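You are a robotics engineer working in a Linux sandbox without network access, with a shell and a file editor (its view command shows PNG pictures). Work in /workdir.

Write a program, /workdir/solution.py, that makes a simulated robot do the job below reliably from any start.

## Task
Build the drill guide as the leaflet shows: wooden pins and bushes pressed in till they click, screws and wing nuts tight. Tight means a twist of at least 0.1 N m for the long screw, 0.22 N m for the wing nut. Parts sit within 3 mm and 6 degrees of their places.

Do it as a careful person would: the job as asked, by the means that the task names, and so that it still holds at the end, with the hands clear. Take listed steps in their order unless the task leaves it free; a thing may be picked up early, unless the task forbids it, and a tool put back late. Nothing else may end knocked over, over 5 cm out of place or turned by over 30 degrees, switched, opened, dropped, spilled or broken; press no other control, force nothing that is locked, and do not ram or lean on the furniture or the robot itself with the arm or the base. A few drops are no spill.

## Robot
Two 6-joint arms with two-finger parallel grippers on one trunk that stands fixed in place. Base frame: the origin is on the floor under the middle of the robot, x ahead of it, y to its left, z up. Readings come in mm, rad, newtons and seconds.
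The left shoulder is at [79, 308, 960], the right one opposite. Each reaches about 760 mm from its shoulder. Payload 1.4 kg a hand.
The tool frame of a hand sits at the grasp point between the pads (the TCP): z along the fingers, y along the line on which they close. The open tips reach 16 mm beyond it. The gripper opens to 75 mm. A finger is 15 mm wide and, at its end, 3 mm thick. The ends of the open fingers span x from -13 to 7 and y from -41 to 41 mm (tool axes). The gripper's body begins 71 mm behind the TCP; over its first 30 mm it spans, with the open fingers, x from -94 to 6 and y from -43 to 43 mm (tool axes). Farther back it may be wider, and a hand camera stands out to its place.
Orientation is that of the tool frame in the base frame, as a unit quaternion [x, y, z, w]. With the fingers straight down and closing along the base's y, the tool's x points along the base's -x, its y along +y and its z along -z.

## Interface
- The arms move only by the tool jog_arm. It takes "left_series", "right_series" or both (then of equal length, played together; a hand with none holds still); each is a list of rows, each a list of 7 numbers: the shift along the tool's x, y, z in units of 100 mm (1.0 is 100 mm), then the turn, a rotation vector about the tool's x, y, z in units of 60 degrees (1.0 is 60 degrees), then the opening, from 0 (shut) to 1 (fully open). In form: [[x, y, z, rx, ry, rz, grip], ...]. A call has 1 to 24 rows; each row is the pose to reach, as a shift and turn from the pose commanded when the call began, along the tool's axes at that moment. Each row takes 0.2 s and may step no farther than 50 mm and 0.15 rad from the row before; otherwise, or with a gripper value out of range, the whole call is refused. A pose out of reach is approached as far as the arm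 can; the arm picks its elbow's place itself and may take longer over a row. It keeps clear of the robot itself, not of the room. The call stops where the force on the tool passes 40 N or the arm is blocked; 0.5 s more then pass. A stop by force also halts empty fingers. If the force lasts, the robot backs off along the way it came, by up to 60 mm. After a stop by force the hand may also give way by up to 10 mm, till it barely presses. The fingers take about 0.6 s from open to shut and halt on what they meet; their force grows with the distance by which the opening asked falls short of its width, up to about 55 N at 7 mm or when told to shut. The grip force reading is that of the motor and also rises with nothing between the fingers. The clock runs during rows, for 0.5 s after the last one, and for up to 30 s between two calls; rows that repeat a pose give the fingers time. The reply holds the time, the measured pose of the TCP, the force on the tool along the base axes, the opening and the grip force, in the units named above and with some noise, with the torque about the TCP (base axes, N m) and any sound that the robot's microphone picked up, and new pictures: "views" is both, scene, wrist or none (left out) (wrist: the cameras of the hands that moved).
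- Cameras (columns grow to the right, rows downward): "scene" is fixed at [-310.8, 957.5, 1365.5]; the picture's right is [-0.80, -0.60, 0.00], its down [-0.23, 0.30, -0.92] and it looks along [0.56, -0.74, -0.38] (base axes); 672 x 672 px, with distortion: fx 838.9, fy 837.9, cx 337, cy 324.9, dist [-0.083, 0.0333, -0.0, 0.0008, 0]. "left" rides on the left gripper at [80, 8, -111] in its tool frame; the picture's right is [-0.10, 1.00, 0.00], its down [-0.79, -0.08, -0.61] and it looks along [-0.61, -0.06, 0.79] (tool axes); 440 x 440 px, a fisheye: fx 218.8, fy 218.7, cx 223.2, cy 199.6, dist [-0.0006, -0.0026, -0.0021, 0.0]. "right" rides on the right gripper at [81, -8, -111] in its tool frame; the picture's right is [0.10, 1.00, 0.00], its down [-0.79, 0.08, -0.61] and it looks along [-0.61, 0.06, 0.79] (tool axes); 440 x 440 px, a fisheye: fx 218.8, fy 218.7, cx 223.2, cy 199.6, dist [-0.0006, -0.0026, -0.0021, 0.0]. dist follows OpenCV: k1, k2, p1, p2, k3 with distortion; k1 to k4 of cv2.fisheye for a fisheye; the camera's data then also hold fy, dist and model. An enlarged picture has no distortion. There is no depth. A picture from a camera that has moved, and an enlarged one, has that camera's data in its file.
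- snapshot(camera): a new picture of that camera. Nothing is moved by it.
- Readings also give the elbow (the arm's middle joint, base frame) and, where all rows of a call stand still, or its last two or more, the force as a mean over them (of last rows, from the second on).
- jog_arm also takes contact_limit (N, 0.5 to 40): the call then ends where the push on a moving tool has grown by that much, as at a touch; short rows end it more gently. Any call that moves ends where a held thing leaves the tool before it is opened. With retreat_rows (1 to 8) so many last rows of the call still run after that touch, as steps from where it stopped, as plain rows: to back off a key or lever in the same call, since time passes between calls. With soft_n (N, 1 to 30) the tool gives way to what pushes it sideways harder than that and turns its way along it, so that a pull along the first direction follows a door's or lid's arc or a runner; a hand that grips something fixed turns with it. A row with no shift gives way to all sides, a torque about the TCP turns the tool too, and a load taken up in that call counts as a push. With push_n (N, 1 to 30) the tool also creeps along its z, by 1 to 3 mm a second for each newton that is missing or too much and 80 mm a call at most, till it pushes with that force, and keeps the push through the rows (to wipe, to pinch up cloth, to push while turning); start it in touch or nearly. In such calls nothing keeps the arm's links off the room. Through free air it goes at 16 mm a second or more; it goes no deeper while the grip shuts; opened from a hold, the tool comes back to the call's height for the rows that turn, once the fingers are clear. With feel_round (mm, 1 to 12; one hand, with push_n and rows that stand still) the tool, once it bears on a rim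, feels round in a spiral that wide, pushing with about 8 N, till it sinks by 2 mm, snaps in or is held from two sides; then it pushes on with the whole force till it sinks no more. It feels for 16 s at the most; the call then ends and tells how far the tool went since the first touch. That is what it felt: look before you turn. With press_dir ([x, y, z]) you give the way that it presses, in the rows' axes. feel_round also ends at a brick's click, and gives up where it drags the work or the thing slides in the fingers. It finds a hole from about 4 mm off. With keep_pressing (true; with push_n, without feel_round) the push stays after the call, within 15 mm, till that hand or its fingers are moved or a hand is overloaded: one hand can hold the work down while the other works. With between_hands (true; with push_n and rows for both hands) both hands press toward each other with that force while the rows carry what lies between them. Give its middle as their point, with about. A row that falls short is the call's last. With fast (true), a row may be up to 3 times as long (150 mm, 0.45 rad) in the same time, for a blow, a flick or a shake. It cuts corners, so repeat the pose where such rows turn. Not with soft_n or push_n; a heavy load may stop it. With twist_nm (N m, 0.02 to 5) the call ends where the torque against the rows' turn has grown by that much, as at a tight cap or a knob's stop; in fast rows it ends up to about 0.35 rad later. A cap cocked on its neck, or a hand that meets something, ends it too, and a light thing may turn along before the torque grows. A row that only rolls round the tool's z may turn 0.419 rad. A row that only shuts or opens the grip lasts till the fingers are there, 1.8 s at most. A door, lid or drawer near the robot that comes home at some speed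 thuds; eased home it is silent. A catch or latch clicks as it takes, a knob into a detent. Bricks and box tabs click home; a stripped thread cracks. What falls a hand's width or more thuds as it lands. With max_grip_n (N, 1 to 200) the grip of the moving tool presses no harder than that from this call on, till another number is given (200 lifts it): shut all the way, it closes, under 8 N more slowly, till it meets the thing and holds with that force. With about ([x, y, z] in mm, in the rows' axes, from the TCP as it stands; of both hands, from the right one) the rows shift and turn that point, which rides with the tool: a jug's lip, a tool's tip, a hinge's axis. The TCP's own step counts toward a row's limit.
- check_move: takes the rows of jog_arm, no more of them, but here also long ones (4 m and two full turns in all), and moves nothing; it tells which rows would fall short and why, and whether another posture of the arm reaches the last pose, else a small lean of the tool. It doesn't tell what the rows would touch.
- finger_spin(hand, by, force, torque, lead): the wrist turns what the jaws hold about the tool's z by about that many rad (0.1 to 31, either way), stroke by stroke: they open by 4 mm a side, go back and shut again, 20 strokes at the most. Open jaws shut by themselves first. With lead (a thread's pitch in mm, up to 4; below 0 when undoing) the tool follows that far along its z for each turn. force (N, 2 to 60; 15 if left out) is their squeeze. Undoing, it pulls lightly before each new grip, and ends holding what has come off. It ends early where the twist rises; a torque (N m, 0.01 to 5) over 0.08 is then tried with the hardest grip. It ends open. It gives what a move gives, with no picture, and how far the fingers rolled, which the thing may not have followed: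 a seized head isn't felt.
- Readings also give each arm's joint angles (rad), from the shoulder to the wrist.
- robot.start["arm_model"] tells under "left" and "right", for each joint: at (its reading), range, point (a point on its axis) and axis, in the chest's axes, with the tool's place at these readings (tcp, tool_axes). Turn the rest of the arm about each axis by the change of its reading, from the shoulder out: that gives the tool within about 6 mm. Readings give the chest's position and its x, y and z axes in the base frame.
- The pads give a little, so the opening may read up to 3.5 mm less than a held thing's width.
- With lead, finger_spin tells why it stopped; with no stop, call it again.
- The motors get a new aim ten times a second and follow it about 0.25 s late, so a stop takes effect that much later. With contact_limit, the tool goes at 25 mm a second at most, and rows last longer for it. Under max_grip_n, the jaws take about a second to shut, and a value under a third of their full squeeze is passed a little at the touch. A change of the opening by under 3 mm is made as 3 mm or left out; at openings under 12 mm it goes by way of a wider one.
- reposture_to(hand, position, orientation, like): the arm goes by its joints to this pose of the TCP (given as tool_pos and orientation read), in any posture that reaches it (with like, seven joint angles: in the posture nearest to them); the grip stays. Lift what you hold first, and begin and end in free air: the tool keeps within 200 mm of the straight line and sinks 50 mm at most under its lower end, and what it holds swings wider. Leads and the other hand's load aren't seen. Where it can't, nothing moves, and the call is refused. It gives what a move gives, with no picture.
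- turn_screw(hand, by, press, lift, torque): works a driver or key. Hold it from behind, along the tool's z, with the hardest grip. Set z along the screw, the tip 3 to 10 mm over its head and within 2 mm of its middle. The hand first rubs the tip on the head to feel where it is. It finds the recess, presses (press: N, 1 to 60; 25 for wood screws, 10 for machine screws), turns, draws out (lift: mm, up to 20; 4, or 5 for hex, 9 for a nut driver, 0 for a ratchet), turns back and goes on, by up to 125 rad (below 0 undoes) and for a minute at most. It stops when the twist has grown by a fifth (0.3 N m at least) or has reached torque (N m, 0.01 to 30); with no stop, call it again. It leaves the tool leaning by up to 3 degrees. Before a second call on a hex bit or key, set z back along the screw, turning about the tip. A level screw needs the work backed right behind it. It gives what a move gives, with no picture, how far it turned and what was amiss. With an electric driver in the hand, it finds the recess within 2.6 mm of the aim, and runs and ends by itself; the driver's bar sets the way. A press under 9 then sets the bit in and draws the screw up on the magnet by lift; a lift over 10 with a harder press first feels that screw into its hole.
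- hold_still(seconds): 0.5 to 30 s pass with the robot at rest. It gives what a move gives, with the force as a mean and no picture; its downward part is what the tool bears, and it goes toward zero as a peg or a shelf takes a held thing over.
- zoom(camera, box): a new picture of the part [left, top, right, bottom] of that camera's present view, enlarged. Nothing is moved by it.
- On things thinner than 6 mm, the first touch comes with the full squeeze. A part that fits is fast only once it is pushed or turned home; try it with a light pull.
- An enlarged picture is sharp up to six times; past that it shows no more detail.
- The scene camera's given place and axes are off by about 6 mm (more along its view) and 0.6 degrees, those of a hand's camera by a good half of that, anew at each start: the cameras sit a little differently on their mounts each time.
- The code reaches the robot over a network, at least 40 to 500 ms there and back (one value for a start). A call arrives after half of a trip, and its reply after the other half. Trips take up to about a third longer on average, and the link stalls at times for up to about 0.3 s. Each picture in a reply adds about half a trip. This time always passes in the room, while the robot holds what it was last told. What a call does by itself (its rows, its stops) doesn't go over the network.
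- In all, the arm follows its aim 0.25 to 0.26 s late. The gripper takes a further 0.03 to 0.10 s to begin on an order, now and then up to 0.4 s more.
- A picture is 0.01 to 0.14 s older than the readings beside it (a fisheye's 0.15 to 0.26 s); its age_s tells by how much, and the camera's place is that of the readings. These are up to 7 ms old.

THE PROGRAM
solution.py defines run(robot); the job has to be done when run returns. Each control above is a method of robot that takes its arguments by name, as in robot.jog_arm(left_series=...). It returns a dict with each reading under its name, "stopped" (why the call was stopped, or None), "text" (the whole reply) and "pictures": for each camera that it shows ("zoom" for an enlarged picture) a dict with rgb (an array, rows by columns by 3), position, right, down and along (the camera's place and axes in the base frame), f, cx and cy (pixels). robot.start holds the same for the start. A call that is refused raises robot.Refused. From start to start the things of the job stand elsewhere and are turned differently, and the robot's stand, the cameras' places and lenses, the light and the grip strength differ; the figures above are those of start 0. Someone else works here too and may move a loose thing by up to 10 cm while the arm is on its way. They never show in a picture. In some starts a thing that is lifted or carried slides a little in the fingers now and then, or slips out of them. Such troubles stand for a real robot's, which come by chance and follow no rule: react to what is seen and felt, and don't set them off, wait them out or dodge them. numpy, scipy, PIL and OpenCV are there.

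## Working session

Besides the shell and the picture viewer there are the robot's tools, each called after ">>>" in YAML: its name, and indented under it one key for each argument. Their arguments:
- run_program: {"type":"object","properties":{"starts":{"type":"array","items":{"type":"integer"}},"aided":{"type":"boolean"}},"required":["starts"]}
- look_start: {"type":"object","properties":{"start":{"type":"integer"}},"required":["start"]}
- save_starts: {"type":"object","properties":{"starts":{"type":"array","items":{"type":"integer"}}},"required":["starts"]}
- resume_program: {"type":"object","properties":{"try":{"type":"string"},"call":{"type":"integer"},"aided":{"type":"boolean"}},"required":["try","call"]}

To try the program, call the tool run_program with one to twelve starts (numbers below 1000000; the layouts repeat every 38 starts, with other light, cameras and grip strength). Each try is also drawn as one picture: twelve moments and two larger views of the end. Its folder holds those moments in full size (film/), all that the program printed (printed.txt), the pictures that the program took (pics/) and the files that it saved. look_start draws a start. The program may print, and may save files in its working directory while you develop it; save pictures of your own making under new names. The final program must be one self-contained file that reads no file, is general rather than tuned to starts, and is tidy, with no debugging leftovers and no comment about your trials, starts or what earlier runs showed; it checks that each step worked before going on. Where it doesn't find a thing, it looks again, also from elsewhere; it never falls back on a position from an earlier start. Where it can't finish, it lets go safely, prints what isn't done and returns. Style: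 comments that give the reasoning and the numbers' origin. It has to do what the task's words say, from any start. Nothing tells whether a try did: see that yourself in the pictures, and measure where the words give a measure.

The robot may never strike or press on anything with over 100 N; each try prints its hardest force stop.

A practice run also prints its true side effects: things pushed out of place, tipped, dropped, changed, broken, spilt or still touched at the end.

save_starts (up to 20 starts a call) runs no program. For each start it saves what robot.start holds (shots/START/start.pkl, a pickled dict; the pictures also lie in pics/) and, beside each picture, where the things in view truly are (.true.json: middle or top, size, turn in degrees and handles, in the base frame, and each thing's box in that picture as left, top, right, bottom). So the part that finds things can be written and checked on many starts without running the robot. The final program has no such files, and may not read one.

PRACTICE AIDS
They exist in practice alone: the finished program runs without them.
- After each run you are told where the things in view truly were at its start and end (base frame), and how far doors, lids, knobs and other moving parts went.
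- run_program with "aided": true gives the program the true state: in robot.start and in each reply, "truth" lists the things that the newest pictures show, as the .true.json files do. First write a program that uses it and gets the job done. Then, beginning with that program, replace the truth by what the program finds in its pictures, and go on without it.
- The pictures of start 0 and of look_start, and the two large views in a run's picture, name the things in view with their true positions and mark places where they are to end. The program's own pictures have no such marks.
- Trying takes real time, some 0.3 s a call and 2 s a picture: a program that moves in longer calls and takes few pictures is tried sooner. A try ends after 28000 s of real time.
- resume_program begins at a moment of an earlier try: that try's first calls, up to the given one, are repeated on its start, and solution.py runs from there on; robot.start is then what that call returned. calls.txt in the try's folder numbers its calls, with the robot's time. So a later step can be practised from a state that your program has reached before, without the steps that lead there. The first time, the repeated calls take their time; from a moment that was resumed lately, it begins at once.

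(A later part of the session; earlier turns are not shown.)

```bash
cd /workdir && cat src/65_grasps.py src/70_handling.py src/80_staging.py
```

```text
# ======================================================================================
# Choosing grasps
# ======================================================================================

# Where the pads take a part: the height on its axis, the axis along which they close, the
# width there, and how much worse that is than the first choice. A grip from end to end
# cannot set a part upright; it serves to fetch one that lies awkwardly.
BUSH_GRIPS = [(19, Y, 18, 0), (16, Y, 18, 0.2), (10.5, Z, 21, 3)]
GRIPS = {
    "pin": [(36, Y, 10, 0), (22, Y, 10, 1), (22, Z, 44, 3)],
    "blue bush": BUSH_GRIPS, "red bush": BUSH_GRIPS,
    "index pin": [(31, Y, 20, 0), (20.5, Z, 41, 4)],
    "screw": [(26, Y, 6, 0), (20, Y, 6, 0.4), (39.5, Y, 11, 3), (21, Z, 42, 4)],
    "wing nut": [(15, Y, 38, 0), (5, Z, 10, 3)],
    "washer": [(1, Y, 24, 0)],
    "stop block": [(13, Y, 36, 0), (13, X, 49, 0.3)],
    "fence": [(12, X, 30, 0)], "plate": [(7.5, X, 50, 0)],
}
# Where on the pads (x and z of the tool), and how much worse: low parts get only a corner.
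PADS = [(0, 10, 0), (0, 12.5, 0.3), (3, 13.5, 0.6), (-2.5, 13.5, 0.6), (4.3, 15, 1.2), (-3.5, 15, 1.2)]
LEANS = np.r_[-39:-27:3, -27:42:6, 42:57:3, 57, 63]
SPINS = np.array([flat_pose(0, 0, 0, angle) for angle in np.radians(np.arange(0, 360, 15))])


def lean_of(T):
    return np.degrees(np.arctan2(-T[..., 2, 0], -T[..., 2, 2]))


def strain(arm, T):
    """How awkward tool poses (a stack) are; infinite where they are out of reach.

    At a lean of 15 degrees the fingertips are straight under the wrist, which suits pushing
    and turning. Near a joint's limit or a straight elbow the arm settles less exactly.
    """
    slack = arm.slack(T)
    cost = ((lean_of(T) - 15) / 30) ** 2 + (T[..., 2, 1] / 0.3) ** 2 + 3 * np.maximum(1 - slack / 0.45, 0) ** 2
    return np.where(np.minimum(slack, arm.slack(pose(25 * Z) @ T)) > 0.04, cost, np.inf)


def fine_strain(arm, T):
    """As strain, for finding a hole: past 28 degrees of lean the camera sees its rim nearly edge on."""
    return 1.5 * strain(arm, T) + np.maximum(lean_of(T) - 28, 0) ** 2 / 40


def ease(arm, points, measure=strain):
    """The least strain with which an arm gets its fingertips to each point."""
    tools = np.array([pose(axes=hand_axes(yaw, lean)) for yaw in range(-90, 91, 30) for lean in range(5, 56, 10)])
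    tools = np.tile(tools, (len(points), 1, 1, 1))
    tools[..., :3, 3] = points[:, None] + 25 * Z
    return np.minimum(measure(arm, tools).min(1), 50)


def cramp(obstacles, arm, T, opening):
    """How tight it is round a hand that comes down to T. Its tips may get close to what is below."""
    if obstacles.around(arm, T, opening) < 0.2:
        return np.inf
    room = min(obstacles.around(arm, shifted(T, height * Z), opening) for height in (3, 20))
    return 3 * max(1 - room / 3, 0) ** 2 if room > 0.2 else np.inf


def flips(kind, T):
    """The poses in which a part looks the same as at T, spins of round parts aside."""
    axes = {"stop block": (X, Y, Z), "fence": (Z,), "wing nut": (Z,), "pin": (Y,), "washer": (Y,)}.get(kind, ())
    return [T] + [T @ swung(np.eye(4), SOLIDS[kind].middle, np.pi * axis) for axis in axes]


def nearest_alike(kind, T, other):
    """Of the poses in which a part looks as at T, the one that is turned least from another."""
    if kind not in ROUND:
        return min(flips(kind, T), key=lambda A: gap(A, other)[1])
    T = max(flips(kind, T), key=lambda A: A[:3, 2] @ other[:3, 2])
    mix = T[:3, :2].T @ other[:3, :2]
    return T @ flat_pose(0, 0, 0, np.arctan2(mix[1, 0] - mix[0, 1], mix[0, 0] + mix[1, 1]))


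class Places:
    """The poses in which a part may be put down, each with how much worse it is than the best."""

    def __init__(self, cell, thing, poses, costs=0.0, early=0.0, measure=strain):
        """early: the hand may let go that much (mm) before the part is down."""
        self.poses, self.costs = np.array(poses), np.broadcast_to(costs, len(poses))
        self.obstacles, self.early, self.strain = cell.obstacles(thing), early, measure

    def bounds(self, arm, hold):
        """What each costs with this hold at the least, before the room round the hand is looked at."""
        return self.strain(arm, pose(Z * self.early) @ self.poses @ inverse(hold)) + self.costs

    def best(self, arm, hold, opening):
        """The cost and the pose of the best one for this hold, or infinity and None."""
        costs, best = self.bounds(arm, hold), (np.inf, None)
        for i in np.argsort(costs)[:30]:
            if costs[i] >= best[0]:
                break
            cost = costs[i] + cramp(self.obstacles, arm, shifted(self.poses[i] @ inverse(hold), Z * self.early), opening)
            best = (cost, self.poses[i]) if cost < best[0] else best
        return best


class Grasp:
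    """An arm, the pose of its tool and its opening, and the part's pose in the shut fingers."""

    def __init__(self, arm, T, opening, width, hold, cost):
        self.arm, self.pose, self.opening, self.width, self.hold, self.cost = arm, T, opening, width, hold, cost


def closing_frames(kind, T, axis):
    """The part's like poses whose closing axis is near enough to level, each with that axis."""
    frames = flips(kind, T)
    if (kind in ROUND or kind == "wing nut") and 15 < tilt_of(T) < 165:
        # The pads roll a lying nut level, and a round part is the same at any roll.
        frames = [A @ flat_pose(0, 0, 0, np.arctan(A[2, 1] / (A[2, 0] + 1e-9))) for A in frames]
    if kind in ROUND and axis is Y:
        pairs = [(A @ spin, 1) for A in frames for spin in SPINS]
    else:
        pairs = itertools.product(frames, (1, -1))
    return [(A, sign * A[:3, :3] @ axis) for A, sign in pairs if abs(A[2, :3] @ axis) < 0.55]


def candidates(thing, skews):
    """All grasps of a part: tool poses, the part's poses once gripped, widths and costs.

    A skew is an angle by which the closing fingers turn the part on the mat.
    """
    rows = []
    leant = [(pose(axes=turn(-Y * np.radians(lean))) @ pose((-x, 0, -z)), cost) for lean in LEANS for x, z, cost in PADS]
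    for (height, axis, width, cost), skew in itertools.product(GRIPS[thing.kind], skews):
        aligned = swung(thing.pose, place(thing.pose, Z * height), Z * np.radians(skew))
        for A, closing in closing_frames(thing.kind, aligned, axis):
            across = unit(np.cross(closing, -Z))
            upright = pose(place(A, Z * height), np.c_[across, closing, np.cross(across, closing)])
            rows += [(upright @ offset, A, width, cost + worse + abs(skew) / 8) for offset, worse in leant]
    return map(np.array, zip(*rows))


def lowest_of_hand(tools, widths, drop=0.0):
    """The height of the hand's lowest point for each tool pose. Its body may hang `drop` over an edge."""
    fingers = (tools[:, 2, :3] @ np.vstack(SHUT).T).min(1) - abs(tools[:, 2, 1]) * widths / 2
    body = (tools[:, 2, :3] @ np.vstack(HAND_PIECES + CAMERA_PIECES).T).min(1) - 5
    return tools[:, 2, 3] + np.minimum(fingers, body + drop)


def choose_grasp(cell, thing, places, skews=(0,)):
    """The best grasp with which a part can be both taken and put in one of the places, or None."""
    obstacles, itself = cell.obstacles(thing), Obstacles([thing], fixed=False)
    alone = Obstacles([Thing(thing.kind, np.eye(4))], fixed=False)
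    tools, parts, widths, costs = candidates(thing, skews)
    floor = floor_at(cell, thing.middle[None], thing)[0]
    costs = np.where(lowest_of_hand(tools, widths, floor - TABLE) > floor, costs, np.inf)
    priors = np.array([costs + strain(arm, tools) for arm in cell.arms])
    best, least, placing = None, np.inf, {}
    for side, i in zip(*np.unravel_index(np.argsort(priors, None), priors.shape)):
        if priors[side, i] >= least:
            break
        arm, T, width, hold = cell.arms[side], tools[i], widths[i], inverse(tools[i]) @ parts[i]
        key = (side, *np.rint(hold[:3] * (20, 20, 20, 1)).flat)
        if key not in placing:
            pinches = alone.clearance(place(inverse(hold), finger_points(width + 1.5))) < 0.3
            placing[key] = np.inf if pinches else places.best(arm, hold, width + 6)[0]
        for extra, worse in ((10, 0), (6, 0.5), (22, 0.5), (34, 1)):
            cost, opening = priors[side, i] + placing[key] + worse, min(width + extra, 75)
            if cost < least and itself.clearance(place(T, finger_points(opening))) > 2.4:
                cost += cramp(obstacles, arm, T, opening)
                if cost < least:
                    best, least = Grasp(arm, T, opening, width, hold, cost), cost
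    return best


# ======================================================================================
# Taking and putting
# ======================================================================================

HOVER = 22.0  # mm over a grasp: the fingers do not hide the part yet
FLEX = 0.25  # mm per N: by so much the readings go on down when the tool is held up
TIP = np.array([2.0, 0, 17])  # in the tool's frame: what touches first at a usual lean
SLABS = ("board", "fence", "plate")


def slab_fit(solid, T, views, cover=(), reach=3.0, pivot=None):
    return fit(solid, T, views, freedom((3 * X, 3 * Y, 0.4 * Z), (0.02 * Z,)), reach, cover, pivot)


def look_at(cell, arm, thing):
    """Updates a part's pose from close by. False where it is not there."""
    if thing.kind in SLABS:
        view, cover = arm.snapshot(), neighbours(cell, thing, thing.middle)
        guesses = [thing.pose @ flat_pose(0, 0, 0, yaw) for yaw in np.radians((-3, -1.5, 0, 1.5, 3))]
        T = search(thing.solid, guesses, [view], grid(8, 1.5), cover, most=200)[0]
        T, support = slab_fit(thing.solid, T, [view], cover)
    else:
        view = arm.close_up(place(thing.pose, thing.solid.corners), 12)
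        T, support = recognise(cell, thing.kind, thing.middle, [view], view_grid(view, thing.middle, 9, 0.8, 0.55), thing)
    note("look", thing.kind, (view, thing.solid, T), support, place(T, thing.solid.middle) - thing.middle, tilt_of(T))
    if support > 0.45:
        thing.pose = nearest_alike(thing.kind, T, thing.pose)
    return support > 0.45


def come_down(arm, goal, floor):
    """Lowers the open hand to a grasp. Near the floor it goes by touch: friction leaves z 4 mm uncertain."""
    arm.follow(arm.line(shifted(goal, 4 * Z), 6))
    arm.trim(shifted(goal, 4 * Z), up=4.5)
    room = place(goal, finger_points(arm.opening))[:, 2].min() - floor
    if room < 2.5:
        lower(arm, goal, room + 4, 1.8)
    else:
        lower(arm, goal, 0, 2.5)
        if arm.bearing() - arm.free < 2:
            arm.trim(goal, 1.5, 1.8)


def lower(arm, goal, depth, most, touching=False):
    """Goes down past `goal` by up to `depth`, holding its x and y, till something bears `most` N.

    Returns how far below the goal the tool has come. Unless it may be touching already, its
    first readings tell what force is read with nothing borne.
    """
    readings = [arm.bearing()]
    for _ in range(30):
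        if not touching:
            arm.free = np.median(readings[:3])
        miss, load = goal[:3, 3] - arm.pose()[:3, 3], readings[-1] - arm.free
        sunk = miss[2] - FLEX * max(load, 0)
        note("lower", miss, load)
        if sunk > depth - 0.7 or load > most:
            break
        across = np.clip(miss * (0.7, 0.7, 0), -2, 2)
        # In free air a step of the aim goes straight down; in touch it has to be a straight force.
        stopped = (arm.nudge(push=min(1.5 + load / 3, 0.7 + most - load), wait=1) if load > 1.8
                   else arm.nudge(across - Z * min(depth - sunk + 0.5, 3.0 if sunk < 3 else 5.0), wait=1))
        if stopped:
            raise Trouble(f"the {arm.name} hand was stopped on its way down: {stopped}")
        readings.append(arm.bearing())
    return sunk


def rise(arm, height):
    """Straight up, slowly at first, as the fingers or the part may still be between things."""
    start = arm.pose()
    steps = [shifted(start, Z * dz) for dz in np.arange(3, height + 1, 4.0)]
    return arm.follow([T for T in steps if arm.slack(T) > 0] or [start])


def take(cell, thing, grasp):
    """Takes a part with a planned grasp. False where the part turns out to lie otherwise."""
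    arm, expected = grasp.arm, thing.pose
    arm.opening = grasp.opening
    cell.travel(arm, shifted(grasp.pose, HOVER * Z))
    if not look_at(cell, arm, thing):
        raise Lost(thing)
    goal = thing.pose @ inverse(expected) @ grasp.pose
    if gap(goal, grasp.pose)[0] > 8 or gap(goal, grasp.pose)[1] > 0.12 or np.isinf(cramp(cell.obstacles(thing), arm, shifted(goal, 1.5 * Z), arm.opening)):
        return False
    come_down(arm, goal, floor_at(cell, thing.middle[None], thing)[0])
    before = arm.pose()
    width = arm.grip(0)
    note("grip", width, grasp.width, (inverse(goal) @ before)[:3, 3], (inverse(before) @ arm.pose())[:3, 3])
    if not grasp.width - 4 < width < grasp.width + 2.5:
        let_go(cell, arm, grasp.opening)
        return False
    # The pads centre the part; along and across them it is where the hand came to rest.
    arm.held, arm.hold = thing, pose((inverse(blend(before, arm.pose(), 0.5)) @ goal)[:3, 3] * (1, 0, 1)) @ grasp.hold
    rise(arm, 28)
    return True


def let_go(cell, arm, opening):
    arm.relax()
    arm.grip(opening)
    if arm.held:
        arm.held.pose, arm.held = arm.pose() @ arm.hold, None
    rise(arm, HOVER)


def put_down(cell, arm, target, opening):
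    """Sets the held part down on a level top, by touch."""
    cell.travel(arm, shifted(target @ inverse(arm.hold), 10 * Z))
    look_in_hand(arm, arm.close_up(place(arm.pose() @ arm.hold, arm.held.solid.corners), 12))
    goal = target @ inverse(arm.hold)
    arm.follow(arm.line(shifted(goal, 4 * Z), 3))
    lower(arm, goal, 10, 2.2 + WEIGHTS.get(arm.held.kind, 0))
    let_go(cell, arm, opening)


def look_in_hand(arm, view, afresh=True):
    """Updates the hold, and returns how well the picture bears it out.

    afresh: the part has been carried, so it may have slid down or turned between the pads.
    """
    solid, T = arm.held.solid, view.tool @ arm.hold
    closing, pad = view.tool[:3, 1], place(view.tool, 11 * Z)
    level = unit(np.cross(closing, Z))
    shifts = (2 * Z, 2.5 * unit(pad - view.eye)) if afresh else ()
    free = freedom((*shifts, 0.6 * level, 0.5 * closing), (0.015 * closing, 0.015 * level, 0.02 * Z))
    guesses = [(T, 0)]
    if afresh:
        slides = np.array([up * Z + side * closing for up in np.arange(-7, 7.1, 0.5) for side in (-1, -0.5, 0, 0.5, 1)])
        guesses += [(search(solid, [swung(T, pad, closing * angle)], [view], slides, most=200)[0], 0.02 + 0.6 * abs(angle))
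                    for angle in (0, -0.06, 0.06, -0.13, 0.13)]
    fits = [(*fit(solid, guess, [view], free, 1.2 if afresh else 0.6, pivot=pad), doubt) for guess, doubt in guesses]
    T, support, _ = max(fits, key=lambda result: result[1] - result[2])
    note("in hand", arm.held.kind, (view, solid, T), support, (T - view.tool @ arm.hold)[:3, 3], np.degrees(turn_vector(inverse(arm.hold) @ inverse(view.tool) @ T)))
    arm.hold = inverse(view.tool) @ T
    return support


# ======================================================================================
# Getting a part into a hand that can build it in
# ======================================================================================

# Tilts (degrees) from which a part settles upright when it is let go: half of what would tip it.
RIGHTS_ITSELF = {"wing nut": (0, -11, 11, -22, 22), "blue bush": (0, -7, 7), "red bush": (0, -7, 7)}


def free_spots(cell, thing, avoid=()):
    """Places for a small part on the mat or on the board's near strip, and how crowded each is."""
    board = cell.all("board")[0]
    pieces = [place(other.pose, part) for other in cell.things if other is not thing for part in other.solid.parts
              if part is not board.solid.parts[0]] + FURNITURE + list(avoid)
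    on_mat = block(np.arange(MAT_X[0] + 25, 600, 25), np.arange(MAT_Y[0] + 35, MAT_Y[1] - 30, 25), (MAT,))
    on_board = place(board.pose, block((-38,), np.arange(-100, 101, 25), (21,)))
    rooms = [distance_plan(around)[tuple(np.rint(points[:, :2] - (PLAN_X[0], PLAN_Y[0])).astype(int).T)]
             for points, around in ((on_mat, pieces + [place(board.pose, board.solid.corners)]), (on_board, pieces))]
    points, room = np.vstack([on_mat, on_board]), np.concatenate(rooms) - thing.solid.radius
    return points[room > 8], 2 * np.maximum(1 - room[room > 8] / 40, 0) ** 2


def upright_stands(cell, thing, seat):
    """Places where a part may stand and wait, each costed by how easily it then gets to its seat."""
    points, crowding = free_spots(cell, thing)
    goal = seat.poses(cell)[:1, :3, 3]
    costs = crowding + np.min([ease(arm, points) + ease(arm, goal, fine_strain) for arm in cell.arms], 0)
    good = costs < costs.min() + 3
    poses, totals = [], []
    for tilt, yaw in itertools.product(RIGHTS_ITSELF.get(thing.kind, (0,)), range(0, 360, 30)):
        T = resting(cell, thing.kind, points[0], tilt, yaw, thing)
        poses += [shifted(T, point - points[0]) for point in points[good]]
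        totals += list(costs[good] + abs(tilt) / 12)
    return Places(cell, thing, poses, totals)


def lying_stands(cell, thing, places):
    """Places where a part may lie and wait, each costed by the grasp that then takes it to `places`.

    To end upright it has to be taken with the hand leaning far over, so its heading matters.
    """
    points, crowding = free_spots(cell, thing)
    shape = resting(cell, thing.kind, Z * TABLE, 86 if thing.kind == "screw" else 90, 0, thing)
    moves = np.array([flat_pose(*(point - Z * TABLE), yaw) for point in points for yaw in np.arange(24) * np.pi / 12])
    tools, parts, widths, costs = candidates(Thing(thing.kind, shape), (0,))
    usable = np.nonzero((costs < 0.7) & (lowest_of_hand(tools, widths) > TABLE + 0.3))[0]
    onward = []
    for arm in cell.arms:
        holds = [(i, inverse(tools[i]) @ parts[i]) for i in usable]
        holds.sort(key=lambda pair: costs[pair[0]] + places.bounds(arm, pair[1]).min())
        onward += [(arm, i, costs[i] + places.best(arm, hold, widths[i] + 6)[0]) for i, hold in holds[:10]]
    totals = np.array([cost + strain(arm, moves @ tools[i]) for arm, i, cost in onward]) + np.repeat(crowding, 24)
    fetching = np.min([ease(arm, points) + ease(arm, thing.middle[None]) for arm in cell.arms], 0)
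    poses, worths = [], []
    for k in np.argsort(totals.min(0) + np.repeat(fetching, 24))[:40]:
        arm, i, _ = onward[totals[:, k].argmin()]
        worth = totals[:, k].min() + cramp(places.obstacles, arm, moves[k] @ tools[i], widths[i] + 10)
        # Rolled over it lies the same, but can be put there from another hold.
        poses += [moves[k] @ shape, moves[k] @ shape @ flat_pose(0, 0, 0, np.pi)]
        worths += [worth, worth]
    return Places(cell, thing, poses, worths)


def plan(cell, thing, seat, moves):
    """The next move of a part: a grasp, its places, and whether they are the seat. None if there is none.

    moves: how often it has been put down already. Each time makes another one less welcome.
    """
    options, bother = [], 2.5 + 3 * moves

    def consider(places, extra):
        grasp = choose_grasp(cell, thing, places)
        if grasp:
            options.append((grasp.cost + extra, grasp, places, not extra))

    def wanting(level):
        return not options or min(option[0] for option in options) > level

    places = Places(cell, thing, seat.poses(cell), early=seat.early, measure=fine_strain)
    consider(places, 0)
    if thing.kind not in SLABS + ("screw",) and wanting(bother):
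        places, bother = upright_stands(cell, thing, seat), bother
        consider(places, bother)
        bother += 2.5
    if 90 in TILTS[thing.kind] + (90,) * (thing.kind == "screw") and wanting(bother + 5):
        consider(lying_stands(cell, thing, places), bother)
    note("plan", thing.kind, thing.middle, round(tilt_of(thing.pose)), [(round(float(o[0]), 1), o[1].arm.name[0], round(lean_of(o[1].pose)), o[3]) for o in options])
    return min(options, key=lambda option: option[0])[1:] if options else None


def deliver(cell, thing, seat):
    """Brings a part, by as many moves as it takes, into the fingers that will set it in."""
    moves = 0
    for _ in range(9):
        step = plan(cell, thing, seat, moves)
        if step is None:
            raise Trouble(f"no hand gets at the {thing.kind} at {thing.middle.round()}")
        grasp, places, last = step
        if take(cell, thing, grasp):
            target = places.best(grasp.arm, grasp.hold, grasp.width + 6)[1]
            if last:
                return grasp, target
            put_down(cell, grasp.arm, target, grasp.width + 12)
            moves += 1
    raise Trouble(f"the {thing.kind} could not be taken")
```

```bash
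cd /workdir && cat src/75_seating.py src/78_turning.py
```

```text
# ======================================================================================
# Setting a part into its seat
# ======================================================================================

class Seat:
    """Where a part belongs, in the board's frame.

    travel: how far it goes down after it has met the rim of its hole, or the top of its peg.
    caught: from that depth on it cannot tip out any more. early: how much sooner than at the
    bottom the hand may let go.
    """

    def __init__(self, kind, position, travel, caught, early, push=6):
        self.kind, self.local, self.travel, self.caught, self.early = kind, pose(position), travel, caught, early
        self.push, self.entered, self.depth = push, 3.5 if kind in SLABS else 1.3, travel - early + 2

    def poses(self, cell):
        """All poses in which the part is right."""
        T = cell.all("board")[0].pose @ self.local
        return T @ SPINS if self.kind in ROUND or self.kind == "wing nut" else np.array(flips(self.kind, T))


# The leaflet's steps 2 to 10, in its order.
SEATS = ([Seat("pin", (40, y, 9), 12, 5, 2, 14) for y in (48, -48)]
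         + [Seat("fence", (40, 0, 21), 32, 8, 1, 8), Seat("plate", (30, 0, 41), 12, 5, 1, 9)]
         + [Seat("screw", (40, y, 15), 38, 8, 24) for y in (80, -80)]
         + [Seat("red bush" if i % 2 else "blue bush", (17, 96 - 32 * i, 43), 10, 5, 0) for i in range(7)]
         + [Seat("stop block", (0, y, 21), 29, 5, 1) for y in (156, -156)]
         + [Seat("washer", (0, y, 41), 9, 3, 4) for y in (156, -156)]
         + [Seat("wing nut", (0, y, 43), 7, 1.5, 3) for y in (156, -156)]
         + [Seat("index pin", (41, 0, 43), 10, 4, 2)])
ON_PLATE = ("screw", "blue bush", "red bush", "index pin")


def sight_work(cell, kind, views, point, rise=1.0, reach=7.0):
    """Fits what a part of this kind is set onto; the whole work is moved with it.

    Only what is rigid with the part's seat is fitted; all else just hides things.
    rise: how uncertain (mm) the height is. Returns how well the pictures bear the fit out.
    """
    rigid = ("plate",) if kind in ON_PLATE else ("board", "pin", "fence")
    members = [thing for thing in cell.things if thing.kind in rigid and (thing.seat or thing.kind == "board")]
    solid = Solid.joined([(thing.solid, inverse(members[0].pose) @ thing.pose) for thing in members])
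    solid.middle = place(inverse(members[0].pose), point)
    arm = views[0].arm
    if arm.held:
        arm.held.pose = views[0].tool @ arm.hold
    cover = [(thing.solid, thing.pose) for thing in cell.things if thing not in members
             and np.linalg.norm(thing.middle - point) < thing.solid.radius + 90]
    T = members[0].pose
    if reach:
        T = search(solid, [T], views, view_grid(views[-1], point, reach, reach / 8, rise / 2), cover, most=200)[0]
    spread = 3 if reach else 0.7
    T, support = fit(solid, T, views, freedom((spread * X, spread * Y, rise * Z), (0.012 * Z,)), max(reach / 4, 0.8), cover)
    note("work", kind, (views[-1], solid, T), support, place(T, solid.middle) - point, np.degrees(heading(T[:3, 0])))
    if support > 0.45:
        cell.move(members[0], T)
    return support


class Setting:
    """A held part on its way into its seat, where it is to lie in the pose `target`."""

    def __init__(self, cell, arm, seat, target):
        self.cell, self.arm, self.seat, self.thing = cell, arm, seat, arm.held
        self.board = cell.all("board")[0]
        self.local = inverse(self.board.pose) @ target
        self.touch = 2.2 + WEIGHTS.get(seat.kind, 0)  # N

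    def entry(self):
        """The part's pose where it meets the rim of its hole, or the top of its peg."""
        return shifted(self.board.pose @ self.local, self.seat.travel * Z)

    def mouth(self):
        """The tool's pose for that."""
        return self.entry() @ inverse(self.arm.hold)

    def picture(self):
        return self.arm.close_up(place(self.arm.pose() @ self.arm.hold, self.thing.solid.corners), 16)

    def first_look(self, offset):
        self.cell.travel(self.arm, shifted(self.mouth(), offset))
        views = [self.arm.snapshot()] + ([] if self.thing.kind in SLABS else [self.picture()])
        look_in_hand(self.arm, views[-1])
        sight_work(self.cell, self.thing.kind, views, self.entry()[:3, 3], 2.0)

    def feel_level(self):
        """Sets the part down beside its seat, to learn where along the camera's ray it is held.

        One camera cannot tell a part that is lower from one that is nearer; a touch can.
        """
        arm, obstacles = self.arm, self.cell.obstacles()
        # Only across the ray is the part's place sure enough for it to miss the hole.
        across = unit(np.cross((self.entry() - self.mouth() @ arm.eye())[:3, 3], Z))
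        aside = max(6 * across, -6 * across, key=lambda v: obstacles.around(arm, shifted(self.mouth(), v), arm.width()))
        self.first_look(14 * Z + aside)
        beside = shifted(self.mouth(), aside)
        arm.follow(arm.line(shifted(beside, 6 * Z), 6))
        arm.trim(shifted(beside, 6 * Z), 1.5, 5)
        depth = lower(arm, beside, 10, self.touch)
        ray = (beside @ arm.hold - beside @ arm.eye())[:3, 3]
        note("felt", depth, arm.bearing() - arm.free)
        arm.hold = inverse(beside) @ shifted(beside @ arm.hold, ray / ray[2] * depth)

    def try_mouth(self):
        """Comes down on the seat from just above. Returns how deep the part goes at a light touch."""
        arm = self.arm
        if self.thing.kind in SLABS:
            # A slab would hide the pins, so it is looked at on their near side.
            self.first_look(12 * Z - 42 * self.board.pose[:3, 0])
            arm.follow(arm.line(shifted(self.mouth(), 8 * Z), 8))
        else:
            arm.follow([shifted(arm.pose(), 4 * Z), shifted(self.mouth(), 4 * Z)])
            view = self.picture()
            look_in_hand(arm, view, afresh=False)
            sight_work(self.cell, self.thing.kind, [view], self.entry()[:3, 3], 0.1, 3)
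        arm.trim(shifted(self.mouth(), 4 * Z), 0.7, 5, 3)
        depth = lower(arm, self.mouth(), self.seat.depth, self.touch)
        note("hop", (arm.pose() - self.mouth())[:3, 3], depth)
        return depth

    def set_in(self):
        """Returns whether the part has gone in so far that it cannot tip out.

        The arm is too soft to slide a part to its hole (it sticks, then jumps), so each try
        comes from above.
        """
        if self.thing.kind not in SLABS:
            self.feel_level()
        for _ in range(6):
            depth = self.try_mouth()
            if depth > self.seat.entered:
                depth = lower(self.arm, self.mouth(), self.seat.depth, self.seat.push, touching=True)
                note("pushed", (self.arm.pose() - self.mouth())[:3, 3], depth, (self.picture(),))
            if depth > self.seat.caught:
                return True
        return False


def reach_for(cell, point, tip, opening, *without):
    """The arm, and its pose, that puts a point of the tool on a point of the bench most easily."""
    obstacles, best = cell.obstacles(*without), (np.inf, None, None)
    axes = [hand_axes(yaw, lean) for yaw in range(-120, 121, 15) for lean in range(-15, 46, 5)]
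    tools = np.array([pose(point - R @ tip, R) for R in axes])
    for arm in cell.arms:
        costs = strain(arm, tools)
        for i in np.argsort(costs)[:40]:
            if costs[i] < best[0]:
                best = min(best, (costs[i] + cramp(obstacles, arm, tools[i], opening), arm, tools[i]), key=lambda b: b[0])
    if best[1] is None:
        raise Trouble(f"no hand gets at the place {point.round()}")
    return best[1:]


def measure(cell, arm, thing, seat):
    """How high (mm) a part stands over its seat, and how well the picture shows it there."""
    board = cell.all("board")[0]
    local = inverse(board.pose) @ nearest_alike(thing.kind, board.pose @ seat.local, thing.pose)
    thing.pose = board.pose @ local
    view = arm.close_up(place(thing.pose, thing.solid.corners), 14)
    sight_work(cell, thing.kind, [view], thing.pose[:3, 3] + seat.travel * Z)
    home, cover = board.pose @ local, neighbours(cell, thing, thing.middle)
    T = search(thing.solid, [home], [view], np.outer(np.arange(-2, seat.travel + 1, 0.4), Z), cover, most=200)[0]
    free = freedom((3 * Z, 0.3 * X, 0.3 * Y), (0.02 * X, 0.02 * Y))
    thing.pose, support = fit(thing.solid, T, [view], free, 1, cover, pivot=home[:3, 3] + seat.travel * Z)
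    note("high", (view, thing.solid, thing.pose), support, (thing.pose - home)[:3, 3])
    return (thing.pose - home)[2, 3], support


def press(cell, thing, seat, force):
    """Presses on a part's top with the fingertips."""
    opening, tip = 9 if "bush" in thing.kind else 0, TIP

    def top():
        return place(thing.pose, thing.solid.high[2] * Z)

    arm, T = reach_for(cell, top(), tip, opening, thing)
    arm.opening = 24
    cell.travel(arm, shifted(T, 12 * Z))
    measure(cell, arm, thing, seat)
    arm.grip(opening)
    T = shifted(T, top() - place(T, tip))
    arm.follow(arm.line(shifted(T, 3 * Z), 4))
    arm.trim(shifted(T, 3 * Z), 1.0, 5)
    lower(arm, T, 8, 2.2)
    arm.heard = ""
    for _ in range(16):
        load = arm.bearing() - arm.free
        note("push", (arm.pose() - T)[:3, 3], load)
        if "snap" in arm.heard or load > force or arm.nudge(push=min(4, force + 1.5 - load), rows=2, wait=0):
            break
    note("pressed", (arm.close_up([top(), top() - 20 * Z], 16),))
    arm.follow([blend(arm.pose(), shifted(T, 12 * Z), share) for share in (0.3, 0.6, 1)])
    arm.grip(24)
    return measure(cell, arm, thing, seat)


# ======================================================================================
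# Turning screws and nuts
# ======================================================================================

STEP = 8  # degrees of a stroke per row, just under the most that a row may turn


def stroke_for(cell, thing, centre, opening, span):
    """The arm and the tool poses of an easy clockwise stroke of the fingertips round a point.

    The more the hand leans, the farther it reaches, but the less of its pads is on the part.
    """
    obstacles, best = cell.obstacles(thing), (-np.inf, None, None)
    for arm, lean in itertools.product(cell.arms, (10, 16, 22, 28)):
        tools = np.array([pose(centre - R @ TIP, R) for R in (hand_axes(yaw, lean) for yaw in range(200, -200, -STEP))])
        slacks = arm.slack(tools)
        free = [slack > 0.08 and obstacles.around(arm, shifted(T, 3 * Z), opening) > 0.2 for T, slack in zip(tools, slacks)]
        for first in range(len(tools)):
            count = min((free[first:] + [False]).index(False), span // STEP + 1)
            worth = count - lean + 10 * min(slacks[first:first + count].min(initial=1), 0.3)
            if count > 5 and worth > best[0]:
                best = worth, arm, tools[first:first + count]
    if best[1] is None:
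        raise Trouble(f"no hand can turn the {thing.kind}")
    return best[1:]


def tighten_screw(cell, thing, seat):
    """Turns a screw by its head, with the fingertips on the plate, till it will go no farther.

    The pads slip on the head at about 0.14 N m. That is over the twist that is asked and
    does the thread no harm, so the screw is tight once strokes meet 0.1 N m from their start.
    """
    under_head = place(cell.all("board")[0].pose @ seat.local, 38 * Z)
    arm, tools = stroke_for(cell, thing, under_head, 20, 160)
    arm.opening = 24
    cell.travel(arm, shifted(tools[0], 20 * Z))
    height, _ = measure(cell, arm, thing, seat)
    tools = pose(place(cell.all("board")[0].pose @ seat.local, 38 * Z) - under_head) @ tools
    arm.opening = 20
    arm.follow(arm.line(shifted(tools[0], 7 * Z), 5))
    arm.trim(shifted(tools[0], 7 * Z), up=4)
    tools = pose(-Z * lower(arm, tools[0], 5, 1.8)) @ tools
    pressed, turned, stops = pose(-1.5 * Z) @ tools, 0, 0
    while stops < 3 and turned < 9 * 360:
        width = arm.grip(0)
        stopped = arm.follow(pressed[1:], wait=0, twist_nm=0.1)
        reached = int(np.argmin([gap(arm.pose(), T)[1] for T in tools]))
        note("stroke", turned, width, reached, (arm.pose() - tools[reached])[:3, 3], arm.bearing(), bool(stopped))
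        turned, stops = turned + STEP * reached, (stops + 1 if stopped else 0)
        if stopped:
            arm.follow(pressed[reached:reached + 4])
        arm.grip(20)
        arm.follow(pressed[reached::-1])
        if arm.pose()[2, 3] > tools[0][2, 3] + 1:
            lower(arm, tools[0], 0.5, 1.8)
    rise(arm, 20)
    return stops >= 3 and measure(cell, arm, thing, seat)[0] < 2
```

```bash
cd /workdir && cat src/40_views.py src/45_fit.py; cat dev/rec.py dev/edit.py dev/show.py; ls dev runs | tr '\n' ' '
```

```text
# ======================================================================================
# Pictures
# ======================================================================================

def camera_pose(picture):
    axes = np.c_[picture["right"], picture["down"], picture["along"]]
    return pose(picture["position"], Rotation.from_matrix(axes).as_matrix())


def bent(lens, angle):
    return angle * (1 + sum(k * angle ** (2 * i + 2) for i, k in enumerate(lens["dist"])))


def centre_of(lens):
    """cx and cy count from the picture's corner, arrays from the middle of the first pixel."""
    return np.array([lens["cx"], lens["cy"]]) - 0.5


def project(lens, points):
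    """Pixels of points given in the camera's frame."""
    if lens.get("model") == "fisheye":
        off_axis = np.maximum(np.hypot(points[:, 0], points[:, 1]), 1e-9)
        scale = bent(lens, np.arctan2(off_axis, points[:, 2])) / off_axis
    else:
        scale = 1 / np.maximum(points[:, 2], 1e-3)
    return points[:, :2] * scale[:, None] * (lens["f"], lens.get("fy", lens["f"])) + centre_of(lens)


class View:
    """A picture of a hand camera, with the camera's true pose."""

    def __init__(self, arm, picture):
        self.arm, self.lens, self.rgb = arm, picture, picture["rgb"]
        self.q = joints_for(shifted(camera_pose(picture), -arm.foot) @ inverse(arm.mount))
        self.torques = weight_torques(self.q)
        self.opening, self.field = arm.width(), None
        self.hand = [faces_of(piece) for piece in finger_pieces(self.opening) + HAND_PIECES]
        self.update()

    def update(self):
        """Takes up the arm's present calibration."""
        self.tool = self.arm.flange(self.q, self.torques, self.arm.errors)
        self.pose = self.tool @ self.arm.eye()
        self.eye = self.pose[:3, 3]

    def pixels(self, points):
        return project(self.lens, place(inverse(self.pose), points))

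    def rays(self, pixels):
        lens = self.lens
        flat = (pixels - centre_of(lens)) / (lens["f"], lens.get("fy", lens["f"]))
        radius = angle = np.linalg.norm(flat, axis=1)
        if lens.get("model") == "fisheye":
            for _ in range(3):
                angle = angle + radius - bent(lens, angle)
        else:
            angle = np.arctan(radius)
        return np.c_[unit(flat) * np.sin(angle)[:, None], np.cos(angle)] @ self.pose[:3, :3].T

    def on_plane(self, pixels, z):
        rays = self.rays(pixels)
        return self.eye + rays * ((z - self.eye[2]) / np.minimum(rays[:, 2], -1e-3))[:, None]

    def scale(self, point):
        """Pixels per mm at a point."""
        return self.lens["f"] / np.linalg.norm(point - self.eye, axis=-1)

    def shows(self, points, margin=1.0, border=4):
        """Which points lie in the picture and are not behind the hand itself (mm of margin)."""
        pixels = self.pixels(points)
        seen = ((pixels > border) & (pixels < np.array(self.rgb.shape[1::-1]) - 1 - border)).all(1)
        seen &= unit(points - self.eye) @ self.pose[:3, 2] > 0.5  # the fisheye's rim is black
        if margin is not None:
            back = inverse(self.tool)
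            seen[seen] = ~screened(place(back, points[seen]), place(back, self.eye), self.hand, -margin)
        return seen


def dark_spots(view):
    """Pixels of round dark spots: peaks of the smaller curvature of the brightness."""
    brightness = np.log(view.rgb.max(2).astype(np.float32) + 15)
    best = 0
    for size in (1.2, 1.8, 2.6, 3.8, 5.5):
        smooth = cv2.GaussianBlur(brightness, (0, 0), size)
        xx, yy, xy = (cv2.Sobel(smooth, -1, dx, dy) / 4 for dx, dy in ((2, 0), (0, 2), (1, 1)))
        best = np.maximum(best, size ** 2 * ((xx + yy) / 2 - np.hypot((xx - yy) / 2, xy)))
    rows, columns = np.nonzero((best == cv2.dilate(best, np.ones((5, 5)))) & (best > 0.06))
    return np.c_[columns, rows].astype(float)


def find_pattern(view, spots, holes, z, least, yaw_limit=np.pi, stretch=0.15):
    """Looks for a pattern of holes on a level top at height z, before the camera is trusted.

    Pairs of spots are tried as pairs of holes; the best trials are then fitted with a
    homography's affine part, which takes up a few degrees of camera error. Returns the
    pattern's pose, the holes that were matched and their pixels, or None.
    """
    points = view.on_plane(spots, z)
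    keep = (np.linalg.norm(points - view.eye, axis=1) < 2.0 * (view.eye[2] - z)) & view.shows(points, 4)
    spots, found = spots[keep], points[keep, :2] @ (1, 1j)
    model = holes[:, :2] @ (1, 1j)
    trials = []
    for i, j in itertools.combinations(range(len(model)), 2):
        if 60 < abs(model[j] - model[i]) < 170:
            ratio = (found[None] - found[:, None]) / (model[j] - model[i])
            a, b = np.nonzero((abs(abs(ratio) - 1) < stretch) & (abs(np.angle(ratio)) <= yaw_limit))
            trials += list(found[a, None] + ratio[a, b, None] * (model - model[i]))
    if not trials:
        return None
    trials = np.array(trials)
    misses = np.array([abs(column[:, None] - found).min(1) for column in trials.T])
    best = None
    terms = np.c_[np.ones(len(model)), model, 0.02 * model.conj()]
    for guess in trials[np.argsort(-np.exp(-(misses / 4) ** 2).sum(0))[:12]]:
        for limit in (6, 4, 3):
            distance = abs(guess[:, None] - found)
            nearest, matched = distance.argmin(1), distance.min(1) < limit
            if matched.sum() < least:
                break
            answer = np.linalg.lstsq(np.vstack([terms[matched], [0, 0, 0.1]]),
                                     np.r_[found[nearest[matched]], 0], rcond=None)[0]
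            guess = terms @ answer
        else:
            score = np.exp(-(distance.min(1) / 3) ** 2).sum()
            if best is None or score > best[0]:
                T = flat_pose(answer[0].real, answer[0].imag, z - holes[0, 2], np.angle(answer[1]))
                best = score, T, holes[matched, :3], spots[nearest[matched]]
    return best and best[1:]


PLAN_X, PLAN_Y = np.arange(300, 680.0), np.arange(-575, 460.0)  # a plan has one cell per mm


def plan_view(view, z):
    """The picture redrawn from above on the level z, and how finely (px per mm) it shows each cell.

    Colours are logarithms relative to the mat's, which takes out exposure and colour cast.
    """
    coarse = block(PLAN_X[2::5], PLAN_Y[2::5], (z,))
    shape = len(PLAN_X) // 5, len(PLAN_Y) // 5

    def fine(values):
        return cv2.resize(values.reshape(*shape, -1).astype(np.float32), (len(PLAN_Y), len(PLAN_X)))

    colour = np.log(cv2.remap(view.rgb, fine(view.pixels(coarse)), None, cv2.INTER_CUBIC) + np.float32(8))
    detail = fine(view.scale(coarse) * unit(view.eye - coarse)[:, 2]) * (fine(view.shows(coarse, 3)) > 0.99)
    mat = (detail > 0.3) & (PLAN_X[:, None] > MAT_X[0]) & (PLAN_Y > MAT_Y[0]) & (PLAN_Y < MAT_Y[1])
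    samples = colour[mat][::7]
    if len(samples) < 500:
        return colour, 0 * detail
    # Wood and paint are all redder than the mat, which is the greenest thing in view.
    green = samples @ (-0.75, 1, -0.25)
    return colour - np.median(samples[green > np.percentile(green, 65)], 0).astype(np.float32), detail


def distance_plan(pieces):
    """For each cell of a plan, how far (mm) it is from lying under one of the convex pieces."""
    mask = np.zeros((len(PLAN_X), len(PLAN_Y)), np.uint8)
    for corners in pieces:
        cells = np.rint(corners[:, 1::-1] - (PLAN_Y[0], PLAN_X[0])).astype(np.int32)
        cv2.fillConvexPoly(mask, cv2.convexHull(cells), 1)
    return cv2.distanceTransform(1 - mask, cv2.DIST_L2, 5)


def mosaic(views, z, known=()):
    """One plan from many pictures, each cell from those that show it best.

    The known pieces are left out. Returns the plan and which of its cells are seen at all.
    """
    total, weights = 0, 1e-9
    for view in views:
        colour, detail = plan_view(view, z)
        stretch = [(view.eye[2] - z) / np.clip(view.eye[2] - corners[:, 2:], 30, view.eye[2] - z) for corners in known]
        detail = detail * (distance_plan([view.eye + (corners - view.eye) * s for corners, s in zip(known, stretch)]) > 3)
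        total, weights = total + colour * detail[..., None] ** 6, weights + detail ** 6
    return total / weights[..., None], weights > 0.3 ** 6


# ======================================================================================
# Fitting shapes to the edges in pictures
# ======================================================================================

def edge_field(view):
    """Per pixel, the 2 x 2 tensor of the squared colour gradient, in units of the grain.

    Dividing by the local brightness makes an edge as strong in the hand's shadow as in the
    light. Hue counts more than brightness, as a shadow on the grey mat has no edge in it.
    """
    if view.field is None:
        red, green, blue = view.rgb.astype(np.float32).transpose(2, 0, 1)
        grey, size = (red + green + blue) / 3, 0.7 if view.lens.get("model") == "fisheye" else 1.2
        planes = [cv2.GaussianBlur(grey, (0, 0), size)]
        planes += [1.5 * cv2.GaussianBlur(channel - green, (0, 0), 1.3 * size) for channel in (red, blue)]
        gx, gy = (np.array([cv2.Sobel(plane, -1, *order) for plane in planes]) for order in ((1, 0), (0, 1)))
        field = np.array([(gx * gx).sum(0), (gx * gy).sum(0), (gy * gy).sum(0)])
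        field /= (cv2.GaussianBlur(grey, (0, 0), 8 * size) + 25) ** 2
        view.field = field / max(np.median((field[0] + field[2])[40:180, 60:380]), 1e-4)
    return view.field


def edge_strength(view, pixels, normals):
    """How much more the colour changes across a line than along it."""
    xx, xy, yy = (map_coordinates(plane, np.moveaxis(pixels, -1, 0)[::-1], order=1) for plane in edge_field(view))
    nx, ny = normals[..., 0], normals[..., 1]
    across = np.maximum(xx * nx * nx + 2 * xy * nx * ny + yy * ny * ny, 0)
    return np.maximum(np.sqrt(across) - 0.7 * np.sqrt(np.maximum(xx + yy - across, 0)), 0)


def credit(strength):
    """0 for grain, towards 1 for a clear edge, so that one bright edge cannot outvote the rest."""
    return strength ** 2 / (strength ** 2 + 2.5 ** 2)


def visible_edges(solid, T, view, cover=(), most=260):
    """Edge points in the solid's frame, and their normals in the picture.

    cover: (solid, pose) pairs that may stand in front. None: not even the hand does.
    """
    points, along = solid.edges(place(inverse(T), view.eye))
    keep = view.shows(place(T, points), None if cover is None else 0.6)
    for other, there in cover or ():
        back = inverse(there)
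        keep &= ~screened(place(back @ T, points), place(back, view.eye), other.pieces, 0.05)
    keep = np.nonzero(keep)[0]
    keep = keep[::len(keep) // most + 1]
    tangent = unit(view.pixels(place(T, points[keep] + 0.1 * along[keep])) - view.pixels(place(T, points[keep])))
    return points[keep], tangent[:, ::-1] * (1, -1)


def freedom(shifts=(), turns=()):
    """Ways in which a pose is uncertain: shifts (mm) and turns (rad), each as long as its spread."""
    return np.array([np.r_[v, 0, 0, 0] for v in shifts] + [np.r_[0, 0, 0, v] for v in turns])


def nearest_edges(view, pixels, normals, span):
    """For each pixel, the way along its normal to the best edge within about `span`, and its worth."""
    steps = np.linspace(-1.5, 1.5, 25) * span
    profile = edge_strength(view, pixels[:, None] + steps[:, None] * normals[:, None], normals[:, None])
    before, here, after = profile[:, :-2], profile[:, 1:-1], profile[:, 2:]
    worth = credit(here) * (here >= np.maximum(before, after)) * np.exp(-0.5 * (steps[1:-1] / span) ** 2)
    pick = np.arange(len(pixels)), worth.argmax(1)
    nudge = 0.5 * (after - before)[pick] / np.maximum((2 * here - before - after)[pick], 1e-6)
    return steps[1:-1][pick[1]] + np.clip(nudge, -1, 1) * (steps[1] - steps[0]), worth[pick]


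def fit(solid, T, views, free, reach=2.0, cover=(), pivot=None):
    """Moves a solid, within `free`, till its edges lie on those of the pictures.

    reach is how far off (mm) the edges may be at first. Returns the pose and the share of
    its visible edges that the pictures bear out.
    """
    centre = place(T, solid.middle) if pivot is None else pivot
    amounts, support = np.zeros(len(free)), 0.0

    def moved(u):
        twist = u @ free
        return shifted(swung(T, centre, twist[3:]), twist[:3])

    for width in np.geomspace(reach, min(reach, 0.35), 7):
        now = moved(amounts)
        nudged = [moved(amounts + 0.01 * step) for step in np.eye(len(free))]
        slopes, offsets, weights, worths = [], [], [], []
        for view in views:
            points, normals = visible_edges(solid, now, view, cover)
            if len(points) >= 8:
                pixels, span = view.pixels(place(now, points)), max(width * view.scale(centre), 1.2)
                offset, worth = nearest_edges(view, pixels, normals, span)
                slope = [((view.pixels(place(other, points)) - pixels) * normals).sum(1) / 0.01 for other in nudged]
                slopes.append(np.array(slope).T / span)
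                offsets.append(offset / span)
                # Neighbouring samples share their errors: a picture counts as 60 of them.
                weights.append(9 * worth * min(1, 60 / len(points)))
                worths.append(worth)
        if not slopes:
            return T, 0.0
        slope, offset, weight = np.vstack(slopes), np.concatenate(offsets), np.concatenate(weights)
        change = np.zeros(len(free))
        for _ in range(4):
            trust = weight / (1 + 6 * (offset - slope @ change) ** 2)
            change = np.linalg.solve(slope.T * trust @ slope + np.eye(len(free)), slope.T * trust @ offset - amounts)
        amounts, support = amounts + change, np.concatenate(worths).mean()
    return moved(amounts), support


def edge_maps(view, blur):
    """Edge credit for eight directions of the normal, widened by `blur` pixels."""
    xx, xy, yy = edge_field(view)
    maps = []
    for angle in np.arange(8) * np.pi / 8:
        nx, ny = np.float32(np.cos(angle)), np.float32(np.sin(angle))
        across = np.maximum(xx * nx * nx + 2 * xy * nx * ny + yy * ny * ny, 0)
        strength = np.maximum(np.sqrt(across) - np.sqrt(np.maximum(xx + yy - across, 0)), 0)
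        maps.append(cv2.GaussianBlur(credit(strength), (0, 0), blur))
    return np.array(maps)


def search(solid, guesses, views, shifts, cover=(), keep=3, most=90):
    """Scores each guessed pose at each shift by the edges under it. Returns the best, one per guess."""
    step = np.sort(np.linalg.norm(shifts - shifts[0], axis=1))[1]
    maps = [edge_maps(view, max(0.6, 0.45 * step * view.scale(place(guesses[0], solid.middle)))) for view in views]
    results = []
    for T in guesses:
        scores = np.zeros(len(shifts))
        for view, field in zip(views, maps):
            points, normals = visible_edges(solid, T, view, cover, most)
            if len(points) >= 8:
                there = place(T, points)
                pixels = view.pixels(there)
                slopes = np.array([view.pixels(there + axis) - pixels for axis in np.eye(3)])
                pixels = np.rint(pixels + np.tensordot(shifts, slopes, 1)).astype(int)
                pixels = np.clip(pixels, 0, np.array(field.shape[:0:-1]) - 1)
                bins = np.rint(np.arctan2(normals[:, 1], normals[:, 0]) * 8 / np.pi).astype(int) % 8
                scores += field[bins, pixels[..., 1], pixels[..., 0]].sum(1) / max(len(points), 30)
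        results.append((scores.max() / len(views), shifted(T, shifts[scores.argmax()])))
    return [T for _, T in sorted(results, key=lambda result: -result[0])[:keep]]


def grid(reach, step, first=X, second=Y):
    steps = np.arange(-np.ceil(reach / step), np.ceil(reach / step) + 1) * step
    return np.array([a * first + b * second for a in steps for b in steps if np.hypot(a, b) <= reach + step])


def view_grid(view, point, reach, step, rise):
    """Shifts that move a point evenly over the picture, each the likeliest one that does so.

    rise: how uncertain the point's height is, for 1 mm that its place is.
    """
    ray = unit(point - view.eye)
    across = unit(np.cross(ray, view.pose[:3, 1]) * (1, 1, 0))
    upward = unit(np.cross(across, ray))
    likeliest = upward * (1, 1, rise ** 2)
    return grid(reach, step, across, likeliest / (likeliest @ upward))


"""dev-only proxy: counts calls, keeps truth, saves state"""
import pickle,os,sys,time
import numpy as np
class Rec:
    def __init__(s,robot,n0=0):
        s.r=robot; s.start=robot.start; s.Refused=robot.Refused; s.n=n0; s.truth=list(robot.start.get('truth') or []); s.log=open('log.txt','a')
    def __getattr__(s,name):
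        if name.startswith('__'): raise AttributeError(name)
        f=getattr(s.r,name)
        def call(**kw):
            r=f(**kw); s.n+=1
            if r.get('truth'): s.truth+=r['truth']; s.last_truth=r['truth']
            h='left' if 'left_series' in kw or kw.get('hand')=='left' or kw.get('camera')=='left' else 'right'
            if name not in('snapshot','zoom'):
                opt={k:v for k,v in kw.items() if 'series' not in k}; rows=kw.get(h+'_series',[])
                extra={k:v for k,v in r.items() if not k.startswith(('left_','right_','chest')) and k not in('text','pictures','time','truth') and v is not None}
                s.log.write(f"{s.n} {name} {h[0]} n={len(rows)} {np.round(np.array(rows[-1])*[100,100,100,60,60,60,75],1).tolist() if rows else ''} {opt} -> t={r.get('time')} p={r.get(h+'_tool_pos')} F={r.get(h+'_contact_force')} T={r.get(h+'_ft_torque')} w={r.get(h+'_gripper_width')}/{r.get(h+'_grasp_force')} {extra}\n")
            else: s.log.write(f"{s.n} {name} {h[0]}\n")
            s.log.flush(); return r
        return call
    def __getstate__(s): return {'n':s.n}
    def __setstate__(s,d): s.__dict__.update(d)
def save(obj,name): pickle.dump(obj,open(name,'wb'))
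def cut(f,a,b,new):
    f='/workdir/src/'+f; s=open(f).read(); i=s.index(a); j=s.index(b,i) if b else len(s); open(f,'w').write(s[:i]+new+s[j:])
def sub(f,a,b):
    f='/workdir/src/'+f; s=open(f).read(); assert s.count(a)==1,(f,a,s.count(a)); open(f,'w').write(s.replace(a,b))
import sys,cv2,numpy as np
run=sys.argv[1]; cols=int(sys.argv[2]); ks=[int(a) for a in sys.argv[3:]]
ims=[cv2.imread(f'/workdir/runs/{run}/n{k:03d}.jpg') for k in ks]
M=np.zeros((440*((len(ims)+cols-1)//cols),440*cols,3),np.uint8)
for k,i in enumerate(ims): M[k//cols*440:k//cols*440+440,k%cols*440:k%cols*440+440]=i
cv2.imwrite('/tmp/m.png',M)
dev: __pycache__ cal1.py cal2.py dbg.py edit.py ex.py hy1.py kin.py kin0.py kin1.py lib0.py main.py meas1.py ortho1.py rec.py show.py st1.py st2.py t1.py t10.py t11.py t12.py t13.py t14.py t15.py t16.py t17.py t18.py t19.py t2.py t20.py t3.py t4.py t5.py t6.py t7.py t8.py t9.py t_cal.py t_nut.py which  runs: 002_start1 003_start0 004_start0 005_start0 006_start2 006_start8 007_start1 008_start0 009_start0 009_start1 009_start10 010_start1 011_start7 012_start0 012_start1 013_start1 013_start13 014_start0 014_start1 014_start13 014_start14 014_start17 014_start18 014_start19 014_start2 014_start4 014_start5 014_start6 014_start7 015_start1 016_start1 017_start1 018_start1 019_start1 020_start1 021_start1 022_start1 023_start1 024_start1 025_start1 026_start1 027_start1 028_start1 029_start1 030_start1 031_start1 032_start1 033_start0 034_start0 035_start1 036_start1 037_start1 038_start1 039_start1 040_start1 041_start1 042_start1 043_start1 044_start1 045_start1 046_start0 047_start1 048_start1 049_start1 050_start1 051_start1 052_start1 053_start1 054_start1 055_start1 056_start1 057_start1 
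```

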